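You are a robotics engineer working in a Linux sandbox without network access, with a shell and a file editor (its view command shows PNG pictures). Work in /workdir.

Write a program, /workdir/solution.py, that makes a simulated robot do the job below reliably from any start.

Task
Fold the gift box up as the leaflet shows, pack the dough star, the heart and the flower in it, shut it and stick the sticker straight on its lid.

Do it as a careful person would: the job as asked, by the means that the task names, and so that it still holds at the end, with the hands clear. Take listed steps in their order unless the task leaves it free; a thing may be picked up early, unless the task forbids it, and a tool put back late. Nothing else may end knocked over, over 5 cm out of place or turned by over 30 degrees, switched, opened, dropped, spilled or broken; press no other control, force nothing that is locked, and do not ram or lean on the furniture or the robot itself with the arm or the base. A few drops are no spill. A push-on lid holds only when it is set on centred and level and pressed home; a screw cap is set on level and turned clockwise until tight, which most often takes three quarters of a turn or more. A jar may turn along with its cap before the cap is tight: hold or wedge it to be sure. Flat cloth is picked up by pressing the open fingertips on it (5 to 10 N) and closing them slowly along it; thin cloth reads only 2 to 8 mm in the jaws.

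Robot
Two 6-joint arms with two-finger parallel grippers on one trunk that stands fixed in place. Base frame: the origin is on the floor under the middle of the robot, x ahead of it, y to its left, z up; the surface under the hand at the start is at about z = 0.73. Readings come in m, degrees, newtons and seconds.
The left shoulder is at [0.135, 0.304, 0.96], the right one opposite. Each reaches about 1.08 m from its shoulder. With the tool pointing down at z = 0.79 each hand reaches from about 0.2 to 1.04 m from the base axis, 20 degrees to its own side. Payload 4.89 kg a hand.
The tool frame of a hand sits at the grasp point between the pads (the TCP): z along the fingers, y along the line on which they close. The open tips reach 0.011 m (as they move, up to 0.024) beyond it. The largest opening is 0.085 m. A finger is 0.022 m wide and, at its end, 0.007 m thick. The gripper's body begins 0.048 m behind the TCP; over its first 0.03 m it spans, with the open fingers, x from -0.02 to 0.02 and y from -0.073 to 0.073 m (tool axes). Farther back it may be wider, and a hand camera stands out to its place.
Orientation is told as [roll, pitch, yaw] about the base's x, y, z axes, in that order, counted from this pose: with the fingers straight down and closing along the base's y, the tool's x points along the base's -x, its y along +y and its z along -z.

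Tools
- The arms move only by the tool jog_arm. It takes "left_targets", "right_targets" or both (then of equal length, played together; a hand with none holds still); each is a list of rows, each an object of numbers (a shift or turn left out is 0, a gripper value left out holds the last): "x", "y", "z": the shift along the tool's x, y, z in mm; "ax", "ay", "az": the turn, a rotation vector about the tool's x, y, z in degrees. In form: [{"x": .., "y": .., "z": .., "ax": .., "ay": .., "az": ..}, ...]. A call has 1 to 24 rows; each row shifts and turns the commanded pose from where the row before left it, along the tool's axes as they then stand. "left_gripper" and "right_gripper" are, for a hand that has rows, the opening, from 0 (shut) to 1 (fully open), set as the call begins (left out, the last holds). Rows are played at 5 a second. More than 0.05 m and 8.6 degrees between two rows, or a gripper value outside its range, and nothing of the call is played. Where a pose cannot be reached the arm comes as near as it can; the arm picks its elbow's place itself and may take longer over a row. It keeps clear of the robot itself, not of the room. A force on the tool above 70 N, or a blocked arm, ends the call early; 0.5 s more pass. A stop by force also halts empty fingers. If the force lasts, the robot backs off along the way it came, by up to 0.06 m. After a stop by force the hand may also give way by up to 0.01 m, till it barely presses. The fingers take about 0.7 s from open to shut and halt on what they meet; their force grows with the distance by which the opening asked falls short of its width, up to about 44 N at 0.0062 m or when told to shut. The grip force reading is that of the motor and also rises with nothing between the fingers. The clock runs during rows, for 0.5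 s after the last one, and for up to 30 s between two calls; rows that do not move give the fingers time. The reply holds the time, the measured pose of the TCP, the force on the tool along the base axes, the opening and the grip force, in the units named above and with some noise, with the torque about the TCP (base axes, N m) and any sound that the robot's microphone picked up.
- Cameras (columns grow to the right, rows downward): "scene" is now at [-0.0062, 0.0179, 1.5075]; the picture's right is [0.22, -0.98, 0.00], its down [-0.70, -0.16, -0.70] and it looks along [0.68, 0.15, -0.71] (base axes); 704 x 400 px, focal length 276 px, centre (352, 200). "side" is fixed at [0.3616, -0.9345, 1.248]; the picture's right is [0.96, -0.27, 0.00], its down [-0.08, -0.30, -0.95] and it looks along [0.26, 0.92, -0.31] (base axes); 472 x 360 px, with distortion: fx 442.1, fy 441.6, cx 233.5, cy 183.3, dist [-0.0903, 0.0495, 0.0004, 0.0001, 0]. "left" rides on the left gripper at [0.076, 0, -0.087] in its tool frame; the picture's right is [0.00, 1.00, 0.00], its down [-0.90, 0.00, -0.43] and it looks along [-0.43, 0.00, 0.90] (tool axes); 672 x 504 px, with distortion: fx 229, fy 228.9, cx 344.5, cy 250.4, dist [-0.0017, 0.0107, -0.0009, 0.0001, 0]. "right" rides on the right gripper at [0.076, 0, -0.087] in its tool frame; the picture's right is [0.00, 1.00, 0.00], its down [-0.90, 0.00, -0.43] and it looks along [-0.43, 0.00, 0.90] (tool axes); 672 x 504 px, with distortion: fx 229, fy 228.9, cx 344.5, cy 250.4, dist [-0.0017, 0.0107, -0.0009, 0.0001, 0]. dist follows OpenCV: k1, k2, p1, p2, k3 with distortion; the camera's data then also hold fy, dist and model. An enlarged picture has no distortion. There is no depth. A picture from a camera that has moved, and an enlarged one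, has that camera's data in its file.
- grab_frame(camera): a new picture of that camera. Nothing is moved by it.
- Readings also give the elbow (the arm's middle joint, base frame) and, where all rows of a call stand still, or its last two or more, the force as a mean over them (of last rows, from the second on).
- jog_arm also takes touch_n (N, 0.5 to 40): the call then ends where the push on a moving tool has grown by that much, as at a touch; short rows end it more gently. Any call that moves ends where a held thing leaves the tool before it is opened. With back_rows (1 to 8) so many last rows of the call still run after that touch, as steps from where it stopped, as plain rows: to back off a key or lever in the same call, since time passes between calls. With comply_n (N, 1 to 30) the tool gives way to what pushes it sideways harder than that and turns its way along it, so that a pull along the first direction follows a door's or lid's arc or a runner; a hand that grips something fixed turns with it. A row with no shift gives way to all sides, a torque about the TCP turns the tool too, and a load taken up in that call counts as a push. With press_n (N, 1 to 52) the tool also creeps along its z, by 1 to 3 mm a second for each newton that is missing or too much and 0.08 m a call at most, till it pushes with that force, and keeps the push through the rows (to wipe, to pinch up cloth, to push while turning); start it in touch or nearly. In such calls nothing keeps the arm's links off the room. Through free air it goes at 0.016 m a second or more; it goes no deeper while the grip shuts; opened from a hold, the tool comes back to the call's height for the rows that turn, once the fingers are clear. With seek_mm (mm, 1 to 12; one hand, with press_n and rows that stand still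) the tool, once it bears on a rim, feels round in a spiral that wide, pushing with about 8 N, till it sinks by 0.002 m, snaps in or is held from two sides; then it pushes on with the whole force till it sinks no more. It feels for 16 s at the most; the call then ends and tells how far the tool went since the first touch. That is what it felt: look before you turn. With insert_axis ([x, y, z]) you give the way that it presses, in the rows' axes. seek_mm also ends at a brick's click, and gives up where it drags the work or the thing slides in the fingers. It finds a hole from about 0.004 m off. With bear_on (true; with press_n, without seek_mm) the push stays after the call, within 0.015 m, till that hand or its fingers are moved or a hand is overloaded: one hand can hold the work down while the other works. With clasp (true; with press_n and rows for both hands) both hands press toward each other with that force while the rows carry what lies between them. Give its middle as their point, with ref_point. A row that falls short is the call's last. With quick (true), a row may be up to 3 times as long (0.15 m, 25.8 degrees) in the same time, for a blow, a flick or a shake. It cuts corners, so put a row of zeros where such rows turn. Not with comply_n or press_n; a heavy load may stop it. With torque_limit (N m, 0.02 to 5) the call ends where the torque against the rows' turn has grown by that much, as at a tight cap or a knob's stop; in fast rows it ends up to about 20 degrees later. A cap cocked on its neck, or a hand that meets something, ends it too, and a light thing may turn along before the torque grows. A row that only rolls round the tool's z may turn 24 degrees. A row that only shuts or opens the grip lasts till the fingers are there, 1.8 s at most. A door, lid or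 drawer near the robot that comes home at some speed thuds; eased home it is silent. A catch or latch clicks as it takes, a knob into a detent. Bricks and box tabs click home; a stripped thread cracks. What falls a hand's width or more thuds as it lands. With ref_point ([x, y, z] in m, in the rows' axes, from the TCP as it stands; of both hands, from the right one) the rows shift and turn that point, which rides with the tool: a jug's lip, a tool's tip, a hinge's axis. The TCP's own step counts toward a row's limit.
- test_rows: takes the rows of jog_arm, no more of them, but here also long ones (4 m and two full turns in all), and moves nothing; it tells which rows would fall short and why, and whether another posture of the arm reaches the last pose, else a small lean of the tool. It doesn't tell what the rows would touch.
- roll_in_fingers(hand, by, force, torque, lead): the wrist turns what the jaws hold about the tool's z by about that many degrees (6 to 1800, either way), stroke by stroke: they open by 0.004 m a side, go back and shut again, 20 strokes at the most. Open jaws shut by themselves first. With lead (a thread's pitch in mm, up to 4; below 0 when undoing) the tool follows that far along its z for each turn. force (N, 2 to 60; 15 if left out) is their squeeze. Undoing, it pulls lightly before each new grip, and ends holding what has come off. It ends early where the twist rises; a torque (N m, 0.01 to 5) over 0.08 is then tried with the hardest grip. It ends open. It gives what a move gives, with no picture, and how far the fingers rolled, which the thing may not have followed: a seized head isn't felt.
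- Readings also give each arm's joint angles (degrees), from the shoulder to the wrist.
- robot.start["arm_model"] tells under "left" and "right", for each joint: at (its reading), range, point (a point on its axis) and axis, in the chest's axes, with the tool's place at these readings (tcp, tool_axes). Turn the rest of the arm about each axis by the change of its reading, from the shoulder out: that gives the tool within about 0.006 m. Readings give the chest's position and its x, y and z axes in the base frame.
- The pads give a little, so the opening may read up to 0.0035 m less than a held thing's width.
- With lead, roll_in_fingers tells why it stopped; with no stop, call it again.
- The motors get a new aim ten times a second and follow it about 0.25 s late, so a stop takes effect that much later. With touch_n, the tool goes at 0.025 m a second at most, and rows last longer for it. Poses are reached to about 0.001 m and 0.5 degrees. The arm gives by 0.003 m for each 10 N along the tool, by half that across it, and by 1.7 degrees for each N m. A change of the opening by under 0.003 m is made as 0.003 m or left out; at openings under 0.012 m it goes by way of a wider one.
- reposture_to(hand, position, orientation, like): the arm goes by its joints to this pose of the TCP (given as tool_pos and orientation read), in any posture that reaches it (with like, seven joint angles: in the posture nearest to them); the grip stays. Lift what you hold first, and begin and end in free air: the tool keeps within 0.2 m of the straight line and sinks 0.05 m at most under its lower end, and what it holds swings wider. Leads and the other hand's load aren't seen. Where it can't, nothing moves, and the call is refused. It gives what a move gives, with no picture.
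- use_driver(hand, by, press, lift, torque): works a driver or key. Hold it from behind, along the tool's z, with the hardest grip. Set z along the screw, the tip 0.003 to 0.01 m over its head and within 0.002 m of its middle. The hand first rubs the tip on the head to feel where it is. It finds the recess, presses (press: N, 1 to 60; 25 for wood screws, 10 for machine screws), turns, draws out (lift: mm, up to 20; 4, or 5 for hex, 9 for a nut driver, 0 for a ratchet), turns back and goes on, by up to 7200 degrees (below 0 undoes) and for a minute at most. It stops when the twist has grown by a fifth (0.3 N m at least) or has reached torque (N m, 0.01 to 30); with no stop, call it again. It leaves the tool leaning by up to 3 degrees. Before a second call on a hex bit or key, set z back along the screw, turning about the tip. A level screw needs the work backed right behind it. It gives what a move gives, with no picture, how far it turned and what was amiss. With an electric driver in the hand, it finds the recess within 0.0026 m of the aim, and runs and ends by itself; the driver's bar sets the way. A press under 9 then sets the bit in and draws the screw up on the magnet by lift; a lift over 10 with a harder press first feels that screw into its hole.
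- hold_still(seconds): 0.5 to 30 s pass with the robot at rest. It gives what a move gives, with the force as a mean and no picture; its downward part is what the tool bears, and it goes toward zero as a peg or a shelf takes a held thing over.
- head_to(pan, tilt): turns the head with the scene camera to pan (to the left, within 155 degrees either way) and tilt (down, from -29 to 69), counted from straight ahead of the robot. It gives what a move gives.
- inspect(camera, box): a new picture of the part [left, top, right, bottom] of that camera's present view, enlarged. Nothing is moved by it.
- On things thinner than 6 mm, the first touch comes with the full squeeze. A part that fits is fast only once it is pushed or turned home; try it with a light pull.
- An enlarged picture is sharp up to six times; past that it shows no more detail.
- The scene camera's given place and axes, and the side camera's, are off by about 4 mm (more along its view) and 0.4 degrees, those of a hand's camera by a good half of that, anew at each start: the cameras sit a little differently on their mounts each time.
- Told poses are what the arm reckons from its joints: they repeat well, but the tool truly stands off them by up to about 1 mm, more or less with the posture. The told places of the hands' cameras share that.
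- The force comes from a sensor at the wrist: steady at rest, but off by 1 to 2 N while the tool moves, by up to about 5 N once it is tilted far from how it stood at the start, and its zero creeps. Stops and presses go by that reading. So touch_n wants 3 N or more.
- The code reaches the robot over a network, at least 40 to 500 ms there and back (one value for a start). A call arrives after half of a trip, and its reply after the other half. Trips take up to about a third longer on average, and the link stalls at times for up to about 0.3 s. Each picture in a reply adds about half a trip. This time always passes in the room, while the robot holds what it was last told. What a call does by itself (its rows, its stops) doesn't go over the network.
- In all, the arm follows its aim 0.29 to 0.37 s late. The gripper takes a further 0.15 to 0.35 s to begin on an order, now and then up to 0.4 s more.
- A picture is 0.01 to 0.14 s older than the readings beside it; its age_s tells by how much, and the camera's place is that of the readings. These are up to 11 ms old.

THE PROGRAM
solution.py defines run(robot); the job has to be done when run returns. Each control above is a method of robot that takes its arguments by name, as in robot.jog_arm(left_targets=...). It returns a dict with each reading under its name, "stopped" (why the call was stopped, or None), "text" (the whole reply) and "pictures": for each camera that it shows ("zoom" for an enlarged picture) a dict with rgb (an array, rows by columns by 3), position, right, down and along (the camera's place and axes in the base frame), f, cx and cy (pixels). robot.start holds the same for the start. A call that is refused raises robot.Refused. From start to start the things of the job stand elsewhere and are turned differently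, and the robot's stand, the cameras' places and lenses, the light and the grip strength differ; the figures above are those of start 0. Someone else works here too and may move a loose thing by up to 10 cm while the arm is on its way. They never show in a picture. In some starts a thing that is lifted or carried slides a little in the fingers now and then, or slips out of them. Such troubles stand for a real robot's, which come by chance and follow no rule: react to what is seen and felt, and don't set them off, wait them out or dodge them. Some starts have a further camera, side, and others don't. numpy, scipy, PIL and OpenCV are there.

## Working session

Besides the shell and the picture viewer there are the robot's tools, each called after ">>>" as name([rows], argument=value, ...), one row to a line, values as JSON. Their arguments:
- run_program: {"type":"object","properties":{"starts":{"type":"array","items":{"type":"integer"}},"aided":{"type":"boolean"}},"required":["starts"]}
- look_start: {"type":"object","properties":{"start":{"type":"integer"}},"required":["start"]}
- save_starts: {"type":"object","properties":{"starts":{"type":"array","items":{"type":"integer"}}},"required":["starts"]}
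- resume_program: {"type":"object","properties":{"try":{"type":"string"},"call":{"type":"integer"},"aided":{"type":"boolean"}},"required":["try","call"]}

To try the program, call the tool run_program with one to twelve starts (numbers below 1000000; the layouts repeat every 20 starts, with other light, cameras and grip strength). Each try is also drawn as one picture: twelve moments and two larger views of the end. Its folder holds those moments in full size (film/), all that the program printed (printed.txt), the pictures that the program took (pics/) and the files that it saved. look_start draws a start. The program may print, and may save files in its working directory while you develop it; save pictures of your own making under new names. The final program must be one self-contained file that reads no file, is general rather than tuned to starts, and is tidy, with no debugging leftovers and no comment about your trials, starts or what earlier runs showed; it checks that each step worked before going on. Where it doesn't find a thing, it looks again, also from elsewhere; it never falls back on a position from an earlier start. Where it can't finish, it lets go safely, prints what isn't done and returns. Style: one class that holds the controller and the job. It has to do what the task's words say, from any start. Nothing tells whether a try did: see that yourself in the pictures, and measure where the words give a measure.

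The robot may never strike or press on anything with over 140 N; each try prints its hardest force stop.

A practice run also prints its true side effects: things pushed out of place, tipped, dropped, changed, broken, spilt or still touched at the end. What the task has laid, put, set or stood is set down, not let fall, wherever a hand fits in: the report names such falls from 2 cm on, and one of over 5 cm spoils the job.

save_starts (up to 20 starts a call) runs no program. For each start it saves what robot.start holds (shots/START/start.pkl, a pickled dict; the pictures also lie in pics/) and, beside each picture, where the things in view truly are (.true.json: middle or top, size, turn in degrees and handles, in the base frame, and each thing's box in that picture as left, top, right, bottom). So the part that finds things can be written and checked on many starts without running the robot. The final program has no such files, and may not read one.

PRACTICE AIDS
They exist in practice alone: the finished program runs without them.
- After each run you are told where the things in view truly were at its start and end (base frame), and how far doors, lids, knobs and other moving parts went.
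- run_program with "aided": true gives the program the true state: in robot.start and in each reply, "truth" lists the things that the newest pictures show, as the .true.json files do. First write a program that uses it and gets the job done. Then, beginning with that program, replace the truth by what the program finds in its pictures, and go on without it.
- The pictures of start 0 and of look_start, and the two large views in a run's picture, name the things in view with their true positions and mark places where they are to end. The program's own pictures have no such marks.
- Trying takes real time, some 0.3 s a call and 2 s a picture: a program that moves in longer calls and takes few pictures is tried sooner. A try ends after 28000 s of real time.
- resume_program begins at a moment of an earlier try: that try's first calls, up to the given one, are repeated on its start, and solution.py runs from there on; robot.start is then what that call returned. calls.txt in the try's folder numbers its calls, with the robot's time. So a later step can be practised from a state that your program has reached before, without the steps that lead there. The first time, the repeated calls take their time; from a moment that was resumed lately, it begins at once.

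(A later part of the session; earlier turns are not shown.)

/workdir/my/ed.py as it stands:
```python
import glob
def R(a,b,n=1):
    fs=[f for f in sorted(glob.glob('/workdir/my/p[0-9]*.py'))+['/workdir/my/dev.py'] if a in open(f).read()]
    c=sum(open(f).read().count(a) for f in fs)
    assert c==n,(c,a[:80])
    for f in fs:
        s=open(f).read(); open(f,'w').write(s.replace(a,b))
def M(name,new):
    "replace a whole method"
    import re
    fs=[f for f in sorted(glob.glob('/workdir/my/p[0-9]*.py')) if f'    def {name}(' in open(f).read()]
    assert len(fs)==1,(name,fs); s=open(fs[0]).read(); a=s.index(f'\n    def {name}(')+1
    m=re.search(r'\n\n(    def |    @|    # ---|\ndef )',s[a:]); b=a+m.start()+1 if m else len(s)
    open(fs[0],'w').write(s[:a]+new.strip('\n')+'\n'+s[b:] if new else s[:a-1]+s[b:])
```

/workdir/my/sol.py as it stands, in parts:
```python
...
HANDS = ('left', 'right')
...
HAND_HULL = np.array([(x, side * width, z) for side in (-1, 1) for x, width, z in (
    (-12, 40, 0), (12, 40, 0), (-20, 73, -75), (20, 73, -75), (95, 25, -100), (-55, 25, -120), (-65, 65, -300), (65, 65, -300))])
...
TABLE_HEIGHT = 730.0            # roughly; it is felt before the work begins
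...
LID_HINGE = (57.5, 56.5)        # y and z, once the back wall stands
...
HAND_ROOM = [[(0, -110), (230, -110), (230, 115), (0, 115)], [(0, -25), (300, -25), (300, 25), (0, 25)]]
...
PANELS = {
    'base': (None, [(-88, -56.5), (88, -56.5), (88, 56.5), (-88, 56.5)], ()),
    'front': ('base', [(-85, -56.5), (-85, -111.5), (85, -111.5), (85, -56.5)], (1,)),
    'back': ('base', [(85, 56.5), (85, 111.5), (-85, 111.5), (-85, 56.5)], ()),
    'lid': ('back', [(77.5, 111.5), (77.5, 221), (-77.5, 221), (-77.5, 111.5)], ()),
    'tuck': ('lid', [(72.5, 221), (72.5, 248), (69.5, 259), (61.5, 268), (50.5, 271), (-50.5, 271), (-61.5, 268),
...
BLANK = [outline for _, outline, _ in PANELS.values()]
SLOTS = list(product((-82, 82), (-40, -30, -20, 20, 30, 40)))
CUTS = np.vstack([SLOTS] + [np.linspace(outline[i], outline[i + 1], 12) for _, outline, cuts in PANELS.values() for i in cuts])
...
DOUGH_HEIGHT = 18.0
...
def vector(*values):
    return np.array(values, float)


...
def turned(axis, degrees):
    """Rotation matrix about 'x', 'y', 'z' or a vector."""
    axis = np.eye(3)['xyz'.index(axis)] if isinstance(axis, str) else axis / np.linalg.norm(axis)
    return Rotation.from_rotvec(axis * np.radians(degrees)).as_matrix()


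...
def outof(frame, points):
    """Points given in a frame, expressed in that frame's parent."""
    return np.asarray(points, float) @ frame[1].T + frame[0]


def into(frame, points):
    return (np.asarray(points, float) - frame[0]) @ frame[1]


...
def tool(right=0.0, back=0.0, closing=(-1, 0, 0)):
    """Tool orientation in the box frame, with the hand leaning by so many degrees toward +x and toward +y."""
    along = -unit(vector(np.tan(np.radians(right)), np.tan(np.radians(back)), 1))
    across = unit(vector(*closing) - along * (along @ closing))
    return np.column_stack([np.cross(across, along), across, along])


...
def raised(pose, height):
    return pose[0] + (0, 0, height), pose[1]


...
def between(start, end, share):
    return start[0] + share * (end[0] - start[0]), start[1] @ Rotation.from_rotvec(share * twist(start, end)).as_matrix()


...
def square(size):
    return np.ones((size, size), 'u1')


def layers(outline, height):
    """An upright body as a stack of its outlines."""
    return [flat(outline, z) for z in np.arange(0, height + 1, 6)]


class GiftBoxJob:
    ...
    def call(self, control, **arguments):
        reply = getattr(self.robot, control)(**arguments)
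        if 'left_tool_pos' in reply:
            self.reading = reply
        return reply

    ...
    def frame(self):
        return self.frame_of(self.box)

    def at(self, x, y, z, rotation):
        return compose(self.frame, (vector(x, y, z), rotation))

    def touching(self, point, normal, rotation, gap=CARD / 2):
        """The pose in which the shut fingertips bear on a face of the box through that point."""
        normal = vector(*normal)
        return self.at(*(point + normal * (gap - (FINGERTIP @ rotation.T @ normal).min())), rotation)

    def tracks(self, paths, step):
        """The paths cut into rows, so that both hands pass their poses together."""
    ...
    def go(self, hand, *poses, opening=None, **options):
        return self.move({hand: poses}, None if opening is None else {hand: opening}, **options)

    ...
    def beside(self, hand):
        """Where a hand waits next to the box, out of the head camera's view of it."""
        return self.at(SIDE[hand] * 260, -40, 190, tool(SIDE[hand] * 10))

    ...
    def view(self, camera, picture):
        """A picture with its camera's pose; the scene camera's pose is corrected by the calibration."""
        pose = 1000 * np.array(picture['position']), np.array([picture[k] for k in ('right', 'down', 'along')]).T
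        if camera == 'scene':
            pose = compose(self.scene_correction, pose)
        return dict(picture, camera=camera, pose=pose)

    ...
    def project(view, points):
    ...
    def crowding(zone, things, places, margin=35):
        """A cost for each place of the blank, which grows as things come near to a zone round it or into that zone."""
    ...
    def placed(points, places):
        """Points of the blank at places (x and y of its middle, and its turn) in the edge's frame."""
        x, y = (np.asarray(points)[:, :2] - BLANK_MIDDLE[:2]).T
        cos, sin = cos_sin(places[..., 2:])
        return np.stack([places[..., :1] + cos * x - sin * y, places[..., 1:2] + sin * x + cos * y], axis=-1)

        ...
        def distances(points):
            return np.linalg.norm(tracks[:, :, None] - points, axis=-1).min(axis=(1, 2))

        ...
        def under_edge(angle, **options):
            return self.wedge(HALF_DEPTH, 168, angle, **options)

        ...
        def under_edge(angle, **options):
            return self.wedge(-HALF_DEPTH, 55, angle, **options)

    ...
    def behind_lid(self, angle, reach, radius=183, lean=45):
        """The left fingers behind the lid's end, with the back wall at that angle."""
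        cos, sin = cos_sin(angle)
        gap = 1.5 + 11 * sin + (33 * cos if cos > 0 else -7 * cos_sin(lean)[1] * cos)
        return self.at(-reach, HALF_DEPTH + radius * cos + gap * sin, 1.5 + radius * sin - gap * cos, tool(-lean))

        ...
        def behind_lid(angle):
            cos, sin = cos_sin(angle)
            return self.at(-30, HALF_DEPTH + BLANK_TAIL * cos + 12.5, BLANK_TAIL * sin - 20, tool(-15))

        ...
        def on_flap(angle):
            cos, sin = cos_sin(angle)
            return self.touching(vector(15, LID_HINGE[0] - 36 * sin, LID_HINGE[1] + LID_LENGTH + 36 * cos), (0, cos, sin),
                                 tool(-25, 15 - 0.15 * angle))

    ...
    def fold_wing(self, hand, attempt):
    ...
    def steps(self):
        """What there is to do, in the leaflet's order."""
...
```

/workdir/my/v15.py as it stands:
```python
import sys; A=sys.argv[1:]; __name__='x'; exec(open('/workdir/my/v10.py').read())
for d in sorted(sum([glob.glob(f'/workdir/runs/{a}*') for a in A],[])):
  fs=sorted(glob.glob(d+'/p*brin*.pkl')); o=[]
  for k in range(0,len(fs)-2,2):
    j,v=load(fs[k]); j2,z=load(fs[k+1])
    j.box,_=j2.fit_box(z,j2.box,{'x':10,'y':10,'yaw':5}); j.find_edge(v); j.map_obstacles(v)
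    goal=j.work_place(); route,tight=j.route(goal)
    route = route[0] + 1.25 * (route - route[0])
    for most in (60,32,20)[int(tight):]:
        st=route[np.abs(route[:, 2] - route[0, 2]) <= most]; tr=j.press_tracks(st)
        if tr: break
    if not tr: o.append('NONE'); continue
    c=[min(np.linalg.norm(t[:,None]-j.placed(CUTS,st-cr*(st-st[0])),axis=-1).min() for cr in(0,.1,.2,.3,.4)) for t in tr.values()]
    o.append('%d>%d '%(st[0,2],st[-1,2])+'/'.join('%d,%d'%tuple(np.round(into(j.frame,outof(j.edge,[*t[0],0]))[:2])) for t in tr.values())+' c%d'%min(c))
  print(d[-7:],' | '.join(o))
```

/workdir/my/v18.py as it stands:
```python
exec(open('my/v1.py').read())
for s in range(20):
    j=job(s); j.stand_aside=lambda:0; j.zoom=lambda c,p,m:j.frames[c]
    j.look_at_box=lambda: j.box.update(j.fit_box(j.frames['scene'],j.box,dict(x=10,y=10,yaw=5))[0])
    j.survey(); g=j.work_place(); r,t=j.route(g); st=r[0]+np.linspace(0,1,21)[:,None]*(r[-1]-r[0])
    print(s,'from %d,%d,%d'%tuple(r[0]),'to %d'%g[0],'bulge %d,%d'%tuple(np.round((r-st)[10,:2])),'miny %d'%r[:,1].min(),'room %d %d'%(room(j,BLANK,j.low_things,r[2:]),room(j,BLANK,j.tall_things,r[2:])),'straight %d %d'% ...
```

```bash
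cd /workdir; cp my/sol.py my/sol_before_tidy.py; python3 - <<'E'
import sys; sys.path.insert(0,'my')
from ed import *
R('''(20, 73, -75), (95, 25, -100), (-55, 25, -120), (-65, 65, -300), (65, 65, -300))])''','''(20, 73, -75),
    (95, 25, -100), (-55, 25, -120), (-65, 65, -300), (65, 65, -300))])''')
R('''CUTS = np.vstack([SLOTS] + [np.linspace(outline[i], outline[i + 1], 12) for _, outline, cuts in PANELS.values() for i in cuts])''',
'''CUTS = np.vstack([SLOTS] + [np.linspace(*outline[i:i + 2], 12) for _, outline, cuts in PANELS.values() for i in cuts])''')
R('''        self.box = {**dict.fromkeys([*PANELS, 'y', 'pitch', 'roll', 'rock'], 0.0), 'x': 700.0, 'z': TABLE_HEIGHT, 'yaw': -90.0}
''','''        self.box = dict.fromkeys([*PANELS, 'pitch', 'roll', 'rock'], 0.0)      # the angle of each crease, and the pose
        self.box.update(x=TABLE_AHEAD, y=0.0, z=TABLE_HEIGHT, yaw=-90.0)
''')
R('''FEEDER_HEIGHT = 75.0
''','''TABLE_AHEAD = 700.0             # the middle of the area that is searched
FEEDER_HEIGHT = 75.0
''')
R("return vector(700, 0, self.box['z']), turned('z', -90)","return vector(TABLE_AHEAD, 0, self.box['z']), turned('z', -90)")
R('''        return cv2.fillConvexPoly(np.zeros(view['rgb'].shape[:2], 'u1'), cv2.convexHull(np.int32(self.project(view, corners))), 1)
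''','''        outline = cv2.convexHull(np.int32(self.project(view, corners)))
        return cv2.fillConvexPoly(np.zeros(view['rgb'].shape[:2], 'u1'), outline, 1)
''')
R('''            for points in (outof(pose, HAND_HULL), (joints[:, None] + 90 * np.vstack([np.eye(3), -np.eye(3)])).reshape(-1, 3)):
''','''            forearm = (joints[:, None] + 90 * np.vstack([np.eye(3), -np.eye(3)])).reshape(-1, 3)
            for points in (outof(pose, HAND_HULL), forearm):
''')
R('''self.low_things, places) + 8 * self.crowding(HAND_ROOM, self.tall_things, places)
''','''self.low_things, places)
                 + 8 * self.crowding(HAND_ROOM, self.tall_things, places)
''')
R('''        crowding = self.crowding(BLANK, np.vstack([near, (0, 600)]), routes) + 8 * self.crowding(BLANK, self.tall_things, routes, 55)
''','''        crowding = (self.crowding(BLANK, np.vstack([near, (0, 600)]), routes)
                    + 8 * self.crowding(BLANK, self.tall_things, routes, 55))
''')
R('''        to_cuts = np.min([distances(self.placed(CUTS, stroke - creep * (stroke - stroke[0]))) for creep in (0.2, 0.45)], axis=0)
''','''        to_cuts = np.minimum(*(distances(self.placed(CUTS, stroke - creep * (stroke - stroke[0]))) for creep in (0.2, 0.45)))
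''')
R('''        far = np.linalg.norm(tracks['left'][-1] - tracks['left'][0]) + np.linalg.norm(tracks['right'][-1] - tracks['right'][0])
''','''        far = sum(np.linalg.norm(track[-1] - track[0]) for track in tracks.values())
''')
R('''for hand, path in paths.items()}, step=15, wait=1)
        if abs(rise)''','''for hand, path in paths.items()},
                  step=15, wait=1)
        if abs(rise)''')
R('''raised(under_edge(0, push=-21), 100), under_edge(0, push=-21)]},
                  dict.fromkeys(HANDS, 0))''','''raised(under_edge(0, push=-21), 100),
                             under_edge(0, push=-21)]}, dict.fromkeys(HANDS, 0))''')
R('''raised(under_edge(0, push=-21), 130)]}, dict.fromkeys(HANDS, 0))''','''raised(under_edge(0, push=-21), 130)]},
                  dict.fromkeys(HANDS, 0))''')
R('''self.at(-240, -20, 190, presser)], 'right': [self.beside('right')]})''','''self.at(-240, -20, 190, presser)],
                   'right': [self.beside('right')]})''')
R('''raised(self.behind_lid(start, 180), 100)]}, {'left': 0, 'right': 28})''','''raised(self.behind_lid(start, 180), 100)]},
                  {'left': 0, 'right': 28})''')
R('''self.go('left', behind_lid(start), raised(behind_lid(start), 55), self.at(-190, 60, 260, tool(-15)), self.beside('left'))''',
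'''self.go('left', behind_lid(start), raised(behind_lid(start), 55), self.at(-190, 60, 260, tool(-15)),
                self.beside('left'))''')
R('''raised(on_flap(50), 50), self.at(-200, -20, 250, tool(-20)), self.beside('left'))''','''raised(on_flap(50), 50), self.at(-200, -20, 250, tool(-20)),
                self.beside('left'))''')
R('''    def fold_wing(self, hand, attempt):
''','''    def fold_wing(self, hand, attempt):
        """Sweep one of the lid's wings forward, far enough for it to stay square."""
''')
R('''            rotation = tool(side * np.interp(angle, (100, 170), (35, 22)), np.interp(angle, (0, 60, 110, 170), (15, 5, -15, -42)))
            return self.touching(vector(side * (77.5 + 34 * cos), LID_HINGE[0] - 34 * sin, LID_HINGE[1] + 36), (side * sin, cos, 0), rotation)
''','''            outward, back = np.interp(angle, (100, 170), (35, 22)), np.interp(angle, (0, 60, 110, 170), (15, 5, -15, -42))
            point = vector(side * (77.5 + 34 * cos), LID_HINGE[0] - 34 * sin, LID_HINGE[1] + 36)
            return self.touching(point, (side * sin, cos, 0), tool(side * outward, back))
''')
R('''layers(shape.outline, DOUGH_HEIGHT), range(0, shape.period, 12),
                           lambda view''','''layers(shape.outline, DOUGH_HEIGHT),
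                           range(0, shape.period, 12), lambda view''')
R('''"""The spot for a shape's grip, near its usual one, that keeps it and the fingers clear of the walls and the others."""''','''"""The spot for a shape's grip that keeps it and the fingers clear of the walls and the other shapes."""''')
R('''            hull = into(self.frame, [outof(between(*leg, share), HAND_HULL) for leg in zip(path, path[1:]) for share in (0, 0.3, 0.6)])
''','''            hull = into(self.frame, [outof(between(*leg, share), HAND_HULL)
                                     for leg in zip(path, path[1:]) for share in (0, 0.3, 0.6)])
''')
R('''{'left': [self.at(-150, -60, 170, presser), self.at(-45, -60, 110, presser), self.at(-45, -60, 66, presser)],''','''{'left': [self.at(x, -60, z, presser) for x, z in ((-150, 170), (-45, 110), (-45, 66))],''')
R('''"""Pinch the edge that overhangs the feeder and lift the sticker off. Returns the hand's pose in the sticker's frame."""''','''"""Pinch the edge that overhangs the feeder and lift the sticker off. Returns the hand's pose in its frame."""''')
R('''"""Measure how the sticker sits in the fingers, lay its far edge on the lid, pin it there and let go of the near edge."""''','''"""Measure how the sticker sits in the fingers, lay its far edge on the lid, pin it there and let go."""''')
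R('''            steps.append((f'pack the {name}', partial(self.until, partial(self.is_packed, name), partial(self.pack, name), 6)))
''','''            pack = partial(self.until, partial(self.is_packed, name), partial(self.pack, name), 6)
            steps.append((f'pack the {name}', pack))
''')
R('''            self.call('head_to', pan=float(np.degrees(np.arctan2(y, x))), tilt=float(np.degrees(np.arctan2(-z, np.hypot(x, y)))))
''','''            pan, tilt = np.degrees(np.arctan2([y, -z], [x, np.hypot(x, y)]))
            self.call('head_to', pan=float(pan), tilt=float(tilt))
''')
R('''        """Carry out an action and check its result, again if need be."""''','''        """Carry out an action and check its result, again if need be. The action is told the number of the attempt."""''')
E
my/mk final; awk 'length>126' solution.py | wc -l; python3 my/v15.py 066_start32; python3 my/v18.py | head -3; wc solution.py; grep -n "#" solution.py | grep -v -- "-----" | cut -c1-170
```

```text
0
start32 143>116 50,195/-20,-84 c26 | 123>92 20,195/-20,-84 c27 | 100>69 -20,195/20,-84 c26 | 80>50 -50,195/50,-84 c20 | 60>30 -50,195/50,-30 c31
0 from -140,167,14 to -100 bulge 0,0 miny 131 room 28 35 straight 28 35 0
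1 from 53,161,-15 to 53 bulge 0,0 miny 131 room 35 35 straight 35 35 0
2 from -103,210,-151 to -98 bulge -40,-60 miny 90 room 3 20 straight 28 3 1
 1404  8864 76573 solution.py
21:TIP = 24.0                      # the shut fingertips reach this far beyond the TCP
29:ARM_REACH = 890                 # from the arm's base axis, with the tool pointing down
31:TABLE_HEIGHT = 730.0            # roughly; it is felt before the work begins
32:TABLE_AHEAD = 700.0             # the middle of the area that is searched
35:HALF_DEPTH = 56.5               # from the base's middle to the front and the back crease
36:LID_HINGE = (57.5, 56.5)        # y and z, once the back wall stands
38:BLANK_TAIL = 214.5              # from the back crease to the end of the tuck
39:EDGE_GAP = 76                   # base's middle behind the table's edge: the front wall overhangs
47:# Each panel: parent, anticlockwise outline that starts and ends on its crease, indices of its cut edges.
72:STICKER_SPOT = (18, 2, 57)      # on the shut lid, as the leaflet shows it
79:# Each shape: its outline, its redness and blueness, the turn after which it looks the same, and how it is gripped (along
80:# x, round a point on y, at an opening that holds it gently); then the spot in the box where it is set down.
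189:        self.box = dict.fromkeys([*PANELS, 'pitch', 'roll', 'rock'], 0.0)      # the angle of each crease, and the pose
435:            if view['camera'] in HANDS:     # from its own fingertips down, a hand's camera shows that hand
720:        route = route[0] + 1.25 * (route - route[0])       # the card lags behind the fingertips
760:        self.grab('right')      # while it has a wide view of the table, to learn its colours
1139:            for gap in (6.6, 3.3, 0):       # in short steps, since fingers that come fast dent the dough
```

```bash
cd /workdir
cp solution.py my/final_v1.py; grep -c "DEV HARNESS" solution.py
```

```text
0
```

>>> run_program(starts=[34,35,36,39,51,58,52,42,43,47,49,53])

```text
start 34: the program ran to its end; ended at 772 s after 326 calls; force stops 0; side effects: none; picture: runs/073_start34/film.png
truly, at the start (base frame, m): gift box middle [0.688, -0.015, 0.731], turned -92.0 degrees; dough star middle [0.801, 0.213, 0.739], turned 176.0 degrees; gift box inside top [0.692, -0.015, 0.733], turned -92.0 degrees; heart middle [0.675, 0.267, 0.739], turned 140.0 degrees; flower middle [0.889, 0.312, 0.739], turned 153.0 degrees; sticker middle [0.717, -0.3, 0.805], turned -119.0 degrees; dough bead middle [0.76, 0.435, 0.748], turned 90.0 degrees; leg piece middle [0.679, 0.449, 0.735], turned 25.0 degrees; gift box left inner wall middle [0.694, 0.162, 0.731], turned to 0.0 degrees (shut 90.0, open 0.0); gift box left wall top middle [0.693, 0.132, 0.731], turned to 0.0 degrees (shut 90.0, open 0.0); tail knob middle [0.86, 0.435, 0.747], turned -90.0 degrees; gift box right front ear middle [0.602, -0.122, 0.731], turned to -0.0 degrees (shut 90.0, open 0.0); gift box left outer wall middle [0.692, 0.101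, 0.731], turned to -0.0 degrees (shut 90.0, open 0.0); gift box left front ear middle [0.609, 0.097, 0.731], turned to -0.0 degrees (shut 90.0, open 0.0); dough bead middle [0.68, 0.55, 0.748], turned 90.0 degrees; gift box left back ear middle [0.775, 0.092, 0.731], turned to 0.0 degrees (shut 90.0, open 0.0)
truly, at the end (base frame, m): gift box middle [0.64, 0.01, 0.731], turned -90.0 degrees; dough star middle [0.666, 0.056, 0.742], turned 141.0 degrees; gift box inside top [0.644, 0.01, 0.733], turned -90.0 degrees; heart middle [0.619, 0.016, 0.742], turned 86.0 degrees; flower middle [0.661, -0.01, 0.742], turned 121.0 degrees; sticker middle [0.639, -0.01, 0.786], turned -91.0 degrees; dough bead middle [0.67, 0.64, 0.748], turned 90.0 degrees; dough bead middle [0.68, 0.55, 0.748], turned 90.0 degrees; black round brick middle [0.668, -0.539, 0.742], turned 90.0 degrees; yellow two-by-three brick middle [0.679, -0.597, 0.742], turned 90.0 degrees; black round brick middle [0.667, -0.487, 0.742], turned -92.0 degrees; leg piece middle [0.679, 0.449, 0.735], turned 25.0 degrees; leg piece middle [0.679, 0.742, 0.735], turned -20.0 degrees; white two-by-two brick middle [0.743, -0.591, 0.742], turned 90.0 degrees; yellow two-by-four brick middle [0.743, -0.515, 0.742], turned -92.0 degrees; dough bead middle [0.76, 0.435, 0.748], turned 90.0 degrees
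truly, parts that move: gift box left inner wall turns from 90 (shut) to 0 (open) degrees: 0 at the start, 0 to 109.7 on the way, 95.5 at the end; gift box left wall top turns from 90 (shut) to 0 (open) degrees: 0 at the start, 0 to 98.9 on the way, 83.7 at the end; gift box right front ear turns from 90 (shut) to 0 (open) degrees: -0 at the start, -4.4 to 163.8 on the way, 89.5 at the end; gift box left outer wall turns from 90 (shut) to 0 (open) degrees: -0 at the start, -0 to 90.5 on the way, 89.5 at the end; gift box left front ear turns from 90 (shut) to 0 (open) degrees: -0 at the start, -4.4 to 163.5 on the way, 89.5 at the end; gift box left back ear turns from 90 (shut) to 0 (open) degrees: 0 at the start, -27.8 to 162.8 on the way, 89.5 at the end; gift box right inner wall turns from 90 (shut) to 0 (open) degrees: 0 at the start, 0 to 107.8 on the way, 97.8 at the end; gift box right wall top turns from 90 (shut) to 0 (open) degrees: 0 at the start, -0.2 to 99.2 on the way, 81.3 at the end
The box is folded, packed, shut and labelled.

start 35: the program ran to its end; ended at 741 s after 351 calls; force stops 0; side effects: none; picture: runs/073_start35/film.png
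truly, at the start (base frame, m): gift box middle [0.546, -0.073, 0.731], turned -102.0 degrees; dough star middle [0.506, 0.218, 0.739], turned 126.0 degrees; gift box inside top [0.55, -0.074, 0.733], turned -102.0 degrees; heart middle [0.676, 0.302, 0.739], turned -121.0 degrees; flower middle [0.743, 0.191, 0.739], turned 114.0 degrees; sticker middle [0.715, -0.419, 0.805], turned -56.0 degrees; gift box right inner wall middle [0.51, -0.247, 0.731], turned to 0.0 degrees (shut 90.0, open 0.0); gift box right wall top middle [0.516, -0.217, 0.731], turned to 0.0 degrees (shut 90.0, open 0.0); gift box right outer wall middle [0.522, -0.187, 0.731], turned to -0.0 degrees (shut 90.0, open 0.0); gift box right back ear middle [0.605, -0.197, 0.731], turned to 0.0 degrees (shut 90.0, open 0.0); gift box right front ear middle [0.443, -0.164, 0.731], turned to -0.0 degrees (shut 90.0, open 0.0); gift box right lid wing middle [0.69, -0.203, 0.731], turned to 0.0 degrees (shut 90.0, open 0.0); gift box left inner wall middle [0.582, 0.1, 0.731], turned to 0.0 degrees (shut 90.0, open 0.0); gift box back wall middle [0.629, -0.09, 0.731], turned to -0.0 degrees (shut 90.0, open 0.0); gift box left wall top middle [0.576, 0.071, 0.731], turned to 0.0 degrees (shut 90.0, open 0.0); dough bead middle [0.61, 0.385, 0.748], turned 90.0 degrees
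truly, at the end (base frame, m): gift box middle [0.49, -0.086, 0.731], turned -92.0 degrees; dough star middle [0.518, -0.038, 0.742], turned 74.0 degrees; gift box inside top [0.494, -0.086, 0.733], turned -92.0 degrees; heart middle [0.474, -0.08, 0.742], turned -94.0 degrees; flower middle [0.517, -0.109, 0.742], turned 117.0 degrees; sticker middle [0.49, -0.109, 0.786], turned -94.0 degrees; dough bead middle [0.52, 0.59, 0.748], turned 90.0 degrees; black round brick middle [0.518, -0.589, 0.742], turned 90.0 degrees; black round brick middle [0.517, -0.537, 0.742], turned -92.0 degrees; dough bead middle [0.53, 0.5, 0.748], turned 90.0 degrees; yellow two-by-three brick middle [0.529, -0.647, 0.742], turned 90.0 degrees; yellow two-by-four brick middle [0.593, -0.565, 0.742], turned -92.0 degrees; white two-by-two brick middle [0.593, -0.641, 0.742], turned 90.0 degrees; leg piece middle [0.529, 0.692, 0.735], turned -20.0 degrees; red two-by-three brick middle [0.654, -0.616, 0.742], turned 90.0 degrees; yellow two-by-two brick middle [0.655, -0.546, 0.742], turned 94.0 degrees
truly, parts that move: gift box right inner wall turns from 90 (shut) to 0 (open) degrees: 0 at the start, 0 to 107.1 on the way, 97.5 at the end; gift box right wall top turns from 90 (shut) to 0 (open) degrees: 0 at the start, -0.2 to 98.9 on the way, 81.7 at the end; gift box right outer wall turns from 90 (shut) to 0 (open) degrees: -0 at the start, -0.2 to 90.5 on the way, 89.5 at the end; gift box right back ear turns from 90 (shut) to 0 (open) degrees: 0 at the start, -39.8 to 164.4 on the way, 89.5 at the end; gift box right front ear turns from 90 (shut) to 0 (open) degrees: -0 at the start, -11.8 to 160.2 on the way, 89.5 at the end; gift box right lid wing turns from 90 (shut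) to 0 (open) degrees: 0 at the start, 0 to 157.9 on the way, 88.9 at the end; gift box left inner wall turns from 90 (shut) to 0 (open) degrees: 0 at the start, 0 to 109.8 on the way, 96.4 at the end; gift box back wall turns from 90 (shut) to 0 (open) degrees: -0 at the start, -0 to 150.9 on the way, 90.9 at the end
The box is folded, packed, shut and labelled.

start 36: the program ran to its end; ended at 749 s after 333 calls; force stops 0; side effects: none; picture: runs/073_start36/film.png
truly, at the start (base frame, m): gift box middle [0.548, 0.106, 0.731], turned -82.0 degrees; dough star middle [0.717, 0.358, 0.739], turned -128.0 degrees; gift box inside top [0.552, 0.107, 0.733], turned -82.0 degrees; heart middle [0.627, 0.384, 0.739], turned -128.0 degrees; flower middle [0.82, 0.382, 0.739], turned 48.0 degrees; sticker middle [0.706, -0.134, 0.805], turned -77.0 degrees; gift box right outer wall middle [0.565, -0.008, 0.731], turned to -0.0 degrees (shut 90.0, open 0.0); gift box right wall top middle [0.569, -0.039, 0.731], turned to 0.0 degrees (shut 90.0, open 0.0); gift box right inner wall middle [0.574, -0.069, 0.731], turned to 0.0 degrees (shut 90.0, open 0.0); gift box right front ear middle [0.482, -0.014, 0.731], turned to -0.0 degrees (shut 90.0, open 0.0); gift box right back ear middle [0.646, 0.01, 0.731], turned to 0.0 degrees (shut 90.0, open 0.0); gift box front wall middle [0.466, 0.095, 0.731], turned to -0.0 degrees (shut 90.0, open 0.0); gift box back wall middle [0.632, 0.118, 0.731], turned to -0.0 degrees (shut 90.0, open 0.0); gift box right lid wing middle [0.728, 0.034, 0.731], turned to 0.0 degrees (shut 90.0, open 0.0); gift box left inner wall middle [0.523, 0.282, 0.731], turned to 0.0 degrees (shut 90.0, open 0.0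); sticker feeder middle [0.764, -0.121, 0.767], turned -77.0 degrees
truly, at the end (base frame, m): gift box middle [0.534, 0.1, 0.731], turned -90.0 degrees; dough star middle [0.563, 0.146, 0.742], turned -146.0 degrees; gift box inside top [0.538, 0.1, 0.733], turned -90.0 degrees; heart middle [0.513, 0.108, 0.742], turned -87.0 degrees; flower middle [0.556, 0.081, 0.742], turned 62.0 degrees; sticker middle [0.533, 0.082, 0.786], turned -91.0 degrees; dough bead middle [0.58, 0.65, 0.748], turned 90.0 degrees; leg piece middle [0.579, 0.549, 0.735], turned 25.0 degrees; yellow two-by-three brick middle [0.579, -0.497, 0.742], turned 90.0 degrees; black round brick middle [0.568, -0.439, 0.742], turned 90.0 degrees; dough bead middle [0.57, 0.74, 0.748], turned 90.0 degrees; dough bead middle [0.66, 0.535, 0.748], turned 90.0 degrees; white two-by-two brick middle [0.643, -0.491, 0.742], turned 90.0 degrees; black round brick middle [0.567, -0.387, 0.742], turned -92.0 degrees; yellow two-by-four brick middle [0.643, -0.415, 0.742], turned -92.0 degrees; green base plate middle [0.697, -0.68, 0.735], turned 90.0 degrees
truly, parts that move: gift box right outer wall turns from 90 (shut) to 0 (open) degrees: -0 at the start, -0.2 to 90.5 on the way, 89.5 at the end; gift box right wall top turns from 90 (shut) to 0 (open) degrees: 0 at the start, -0.2 to 99.2 on the way, 84.2 at the end; gift box right inner wall turns from 90 (shut) to 0 (open) degrees: 0 at the start, 0 to 109.3 on the way, 95 at the end; gift box right front ear turns from 90 (shut) to 0 (open) degrees: -0 at the start, -1.9 to 162.8 on the way, 89.5 at the end; gift box right back ear turns from 90 (shut) to 0 (open) degrees: 0 at the start, -30.1 to 161.6 on the way, 89.5 at the end; gift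 box front wall turns from 90 (shut) to 0 (open) degrees: -0 at the start, -0 to 135.3 on the way, 89.5 at the end; gift box back wall turns from 90 (shut) to 0 (open) degrees: -0 at the start, -0 to 148.6 on the way, 90.9 at the end; gift box right lid wing turns from 90 (shut) to 0 (open) degrees: 0 at the start, 0 to 158.9 on the way, 88.9 at the end
The box is folded, packed, shut and labelled.

start 39: the program ran to its end; ended at 731 s after 337 calls; force stops 0; side effects: none; picture: runs/073_start39/film.png
truly, at the start (base frame, m): gift box middle [0.538, 0.127, 0.731], turned -77.0 degrees; dough star middle [0.777, 0.362, 0.739], turned 173.0 degrees; gift box inside top [0.541, 0.128, 0.733], turned -77.0 degrees; heart middle [0.81, 0.448, 0.739], turned -100.0 degrees; flower middle [0.568, 0.417, 0.739], turned -94.0 degrees; sticker middle [0.629, -0.215, 0.805], turned -57.0 degrees; sticker feeder middle [0.68, -0.183, 0.767], turned -57.0 degrees; gift box right inner wall middle [0.577, -0.046, 0.731], turned to 0.0 degrees (shut 90.0, open 0.0); gift box right wall top middle [0.571, -0.016, 0.731], turned to 0.0 degrees (shut 90.0, open 0.0); gift box right back ear middle [0.643, 0.038, 0.731], turned to 0.0 degrees (shut 90.0, open 0.0); gift box right outer wall middle [0.564, 0.014, 0.731], turned to -0.0 degrees (shut 90.0, open 0.0); gift box left inner wall middle [0.498, 0.299, 0.731], turned to 0.0 degrees (shut 90.0, open 0.0); dough bead middle [0.61, 0.535, 0.748], turned 90.0 degrees; gift box right lid wing middle [0.723, 0.07, 0.731], turned to 0.0 degrees (shut 90.0, open 0.0); gift box right front ear middle [0.482, 0.001, 0.731], turned to -0.0 degrees (shut 90.0, open 0.0); gift box left wall top middle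 [0.505, 0.27, 0.731], turned to 0.0 degrees (shut 90.0, open 0.0)
truly, at the end (base frame, m): gift box middle [0.486, 0.106, 0.731], turned -90.0 degrees; dough star middle [0.512, 0.152, 0.742], turned 144.0 degrees; gift box inside top [0.49, 0.106, 0.733], turned -90.0 degrees; heart middle [0.464, 0.111, 0.742], turned -90.0 degrees; flower middle [0.507, 0.085, 0.742], turned -120.0 degrees; sticker middle [0.486, 0.088, 0.786], turned -90.0 degrees; dough bead middle [0.53, 0.65, 0.748], turned 90.0 degrees; leg piece middle [0.529, 0.549, 0.735], turned 25.0 degrees; yellow two-by-three brick middle [0.529, -0.497, 0.742], turned 90.0 degrees; dough bead middle [0.61, 0.535, 0.748], turned 90.0 degrees; white two-by-two brick middle [0.593, -0.491, 0.742], turned 90.0 degrees; black round brick middle [0.518, -0.439, 0.742], turned 90.0 degrees; dough bead middle [0.52, 0.74, 0.748], turned 90.0 degrees; black round brick middle [0.517, -0.387, 0.742], turned -92.0 degrees; yellow two-by-four brick middle [0.593, -0.415, 0.742], turned -92.0 degrees; green base plate middle [0.647, -0.68, 0.735], turned 90.0 degrees
truly, parts that move: gift box right inner wall turns from 90 (shut) to 0 (open) degrees: 0 at the start, 0 to 108.2 on the way, 97.4 at the end; gift box right wall top turns from 90 (shut) to 0 (open) degrees: 0 at the start, -0.2 to 98.9 on the way, 81.8 at the end; gift box right back ear turns from 90 (shut) to 0 (open) degrees: 0 at the start, -31.6 to 160 on the way, 89.5 at the end; gift box right outer wall turns from 90 (shut) to 0 (open) degrees: -0 at the start, -0.2 to 90.5 on the way, 89.5 at the end; gift box left inner wall turns from 90 (shut) to 0 (open) degrees: 0 at the start, 0 to 109 on the way, 97.4 at the end; gift box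 right lid wing turns from 90 (shut) to 0 (open) degrees: 0 at the start, 0 to 155.5 on the way, 88.9 at the end; gift box right front ear turns from 90 (shut) to 0 (open) degrees: -0 at the start, -7.5 to 165.7 on the way, 89.5 at the end; gift box left wall top turns from 90 (shut) to 0 (open) degrees: 0 at the start, -0.3 to 98.9 on the way, 81.7 at the end
The box is folded, packed, shut and labelled.

start 51: the program ran to its end; ended at 930 s after 398 calls; force stops 3, the hardest at 70 N; side effects: none; picture: runs/073_start51/film.png
truly, at the start (base frame, m): gift box middle [0.529, 0.006, 0.731], turned -147.0 degrees; dough star middle [0.695, 0.384, 0.739], turned -159.0 degrees; gift box inside top [0.531, 0.003, 0.733], turned -147.0 degrees; heart middle [0.437, 0.209, 0.739], turned -143.0 degrees; flower middle [0.577, 0.302, 0.739], turned 152.0 degrees; sticker middle [0.535, -0.294, 0.805], turned -125.0 degrees; dough bead middle [0.56, 0.485, 0.748], turned 90.0 degrees; leg piece middle [0.479, 0.499, 0.735], turned 25.0 degrees; tail knob middle [0.66, 0.485, 0.747], turned -90.0 degrees; dough bead middle [0.48, 0.6, 0.748], turned 90.0 degrees; gift box back wall middle [0.575, -0.065, 0.731], turned to -0.0 degrees (shut 90.0, open 0.0); gift box right back ear middle [0.482, -0.123, 0.731], turned to 0.0 degrees (shut 90.0, open 0.0); gift box lid middle [0.619, -0.134, 0.731], turned to -0.0 degrees (shut 90.0, open 0.0); gift box right lid wing middle [0.538, -0.187, 0.731], turned to 0.0 degrees (shut 90.0, open 0.0); gift box right outer wall middle [0.431, -0.057, 0.731], turned to -0.0 degrees (shut 90.0, open 0.0); gift box left back ear middle [0.666, -0.004, 0.731], turned to 0.0 degrees (shut 90.0, open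 0.0)
truly, at the end (base frame, m): gift box middle [0.439, -0.011, 0.731], turned -88.0 degrees; dough star middle [0.466, 0.036, 0.742], turned -144.0 degrees; gift box inside top [0.443, -0.011, 0.733], turned -88.0 degrees; heart middle [0.416, -0.007, 0.742], turned -90.0 degrees; flower middle [0.461, -0.032, 0.742], turned 123.0 degrees; sticker middle [0.438, -0.032, 0.786], turned -89.0 degrees; dough bead middle [0.48, 0.6, 0.748], turned 90.0 degrees; yellow two-by-three brick middle [0.479, -0.547, 0.742], turned 90.0 degrees; white two-by-two brick middle [0.543, -0.541, 0.742], turned 90.0 degrees; dough bead middle [0.47, 0.69, 0.748], turned 90.0 degrees; black round brick middle [0.468, -0.489, 0.742], turned 90.0 degrees; leg piece middle [0.479, 0.499, 0.735], turned 25.0 degrees; dough bead middle [0.56, 0.485, 0.748], turned 90.0 degrees; yellow two-by-four brick middle [0.543, -0.465, 0.742], turned -92.0 degrees; red two-by-three brick middle [0.604, -0.516, 0.742], turned 90.0 degrees; black round brick middle [0.467, -0.437, 0.742], turned -92.0 degrees
truly, parts that move: gift box back wall turns from 90 (shut) to 0 (open) degrees: -0 at the start, -0.1 to 148.1 on the way, 90.9 at the end; gift box right back ear turns from 90 (shut) to 0 (open) degrees: 0 at the start, -27.8 to 162.6 on the way, 89.5 at the end; gift box lid turns from 90 (shut) to 0 (open) degrees: -0 at the start, -3.4 to 91.5 on the way, 91.5 at the end; gift box right lid wing turns from 90 (shut) to 0 (open) degrees: 0 at the start, -1.5 to 152.7 on the way, 88.9 at the end; gift box right outer wall turns from 90 (shut) to 0 (open) degrees: -0 at the start, -0.2 to 90.5 on the way, 89.5 at the end; gift box left back ear turns from 90 (shut) to 0 (open) degrees: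 0 at the start, -27.8 to 159.6 on the way, 89.5 at the end; gift box front wall turns from 90 (shut) to 0 (open) degrees: 0 at the start, 0 to 139.2 on the way, 89.5 at the end; gift box left front ear turns from 90 (shut) to 0 (open) degrees: -0 at the start, -9.3 to 165.9 on the way, 89.5 at the end
Letting go to look again: a hand was stopped (stopped in row 5 (left hand): the force on the tool passed its limit at 70 N (the readings are from after the stop); the commanded pose is now the measured one).
Letting go to look again: a hand was stopped (stopped in row 5 (left hand): the force on the tool passed its limit at 70 N (the readings are from after the stop); the commanded pose is now the measured one).
Letting go to look again: a hand was stopped (stopped in row 5 (left hand): the force on the tool passed its limit at 70 N (the readings are from after the stop); the commanded pose is now the measured one).
The box is folded, packed, shut and labelled.

start 58: the program ran to its end; ended at 819 s after 358 calls; force stops 0; side effects: none; picture: runs/073_start58/film.png
truly, at the start (base frame, m): gift box middle [0.564, -0.02, 0.731], turned -100.0 degrees; dough star middle [0.755, 0.278, 0.739], turned -167.0 degrees; gift box inside top [0.568, -0.021, 0.733], turned -100.0 degrees; heart middle [0.556, 0.33, 0.739], turned -95.0 degrees; flower middle [0.606, 0.251, 0.739], turned 112.0 degrees; sticker middle [0.55, -0.313, 0.805], turned -83.0 degrees; gift box right wall top middle [0.538, -0.164, 0.731], turned to 0.0 degrees (shut 90.0, open 0.0); gift box right outer wall middle [0.543, -0.134, 0.731], turned to -0.0 degrees (shut 90.0, open 0.0); gift box right inner wall middle [0.532, -0.194, 0.731], turned to 0.0 degrees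 (shut 90.0, open 0.0); gift box right front ear middle [0.463, -0.113, 0.731], turned to -0.0 degrees (shut 90.0, open 0.0); gift box right back ear middle [0.625, -0.143, 0.731], turned to 0.0 degrees (shut 90.0, open 0.0); sticker feeder middle [0.61, -0.306, 0.767], turned -83.0 degrees; tail knob middle [0.71, 0.435, 0.747], turned -90.0 degrees; dough bead middle [0.61, 0.435, 0.748], turned 90.0 degrees; gift box front wall middle [0.481, -0.005, 0.731], turned to 0.0 degrees (shut 90.0, open 0.0); gift box back wall middle [0.647, -0.035, 0.731], turned to -0.0 degrees (shut 90.0, open 0.0)
truly, at the end (base frame, m): gift box middle [0.48, 0.015, 0.731], turned -93.0 degrees; dough star middle [0.508, 0.061, 0.742], turned 138.0 degrees; gift box inside top [0.484, 0.015, 0.733], turned -93.0 degrees; heart middle [0.46, 0.021, 0.742], turned -93.0 degrees; flower middle [0.504, -0.008, 0.742], turned 117.0 degrees; sticker middle [0.474, -0.003, 0.786], turned -92.0 degrees; dough bead middle [0.53, 0.55, 0.748], turned 90.0 degrees; dough bead middle [0.52, 0.64, 0.748], turned 90.0 degrees; yellow two-by-three brick middle [0.529, -0.597, 0.742], turned 90.0 degrees; black round brick middle [0.518, -0.539, 0.742], turned 90.0 degrees; black round brick middle [0.517, -0.487, 0.742], turned -92.0 degrees; white two-by-two brick middle [0.593, -0.591, 0.742], turned 90.0 degrees; yellow two-by-four brick middle [0.593, -0.515, 0.742], turned -92.0 degrees; leg piece middle [0.529, 0.449, 0.735], turned 25.0 degrees; red two-by-three brick middle [0.654, -0.566, 0.742], turned 90.0 degrees; leg piece middle [0.529, 0.742, 0.735], turned -20.0 degrees
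truly, parts that move: gift box right wall top turns from 90 (shut) to 0 (open) degrees: 0 at the start, -0.3 to 99 on the way, 81.6 at the end; gift box right outer wall turns from 90 (shut) to 0 (open) degrees: -0 at the start, -0.2 to 90.5 on the way, 89.6 at the end; gift box right inner wall turns from 90 (shut) to 0 (open) degrees: 0 at the start, 0 to 109.7 on the way, 97.6 at the end; gift box right front ear turns from 90 (shut) to 0 (open) degrees: -0 at the start, -8.3 to 162.7 on the way, 89.5 at the end; gift box right back ear turns from 90 (shut) to 0 (open) degrees: 0 at the start, -40.9 to 163 on the way, 89.5 at the end; gift box front wall turns from 90 (shut) to 0 (open) degrees: 0 at the start, 0 to 138.7 on the way, 89.5 at the end; gift box back wall turns from 90 (shut) to 0 (open) degrees: -0 at the start, -0 to 151.1 on the way, 90.9 at the end; gift box left outer wall turns from 90 (shut) to 0 (open) degrees: -0 at the start, -0.1 to 90.5 on the way, 89.6 at the end
The box is folded, packed, shut and labelled.

start 52: the program ran to its end; ended at 930 s after 413 calls; force stops 3, the hardest at 70 N; side effects: none; picture: runs/073_start52/film.png
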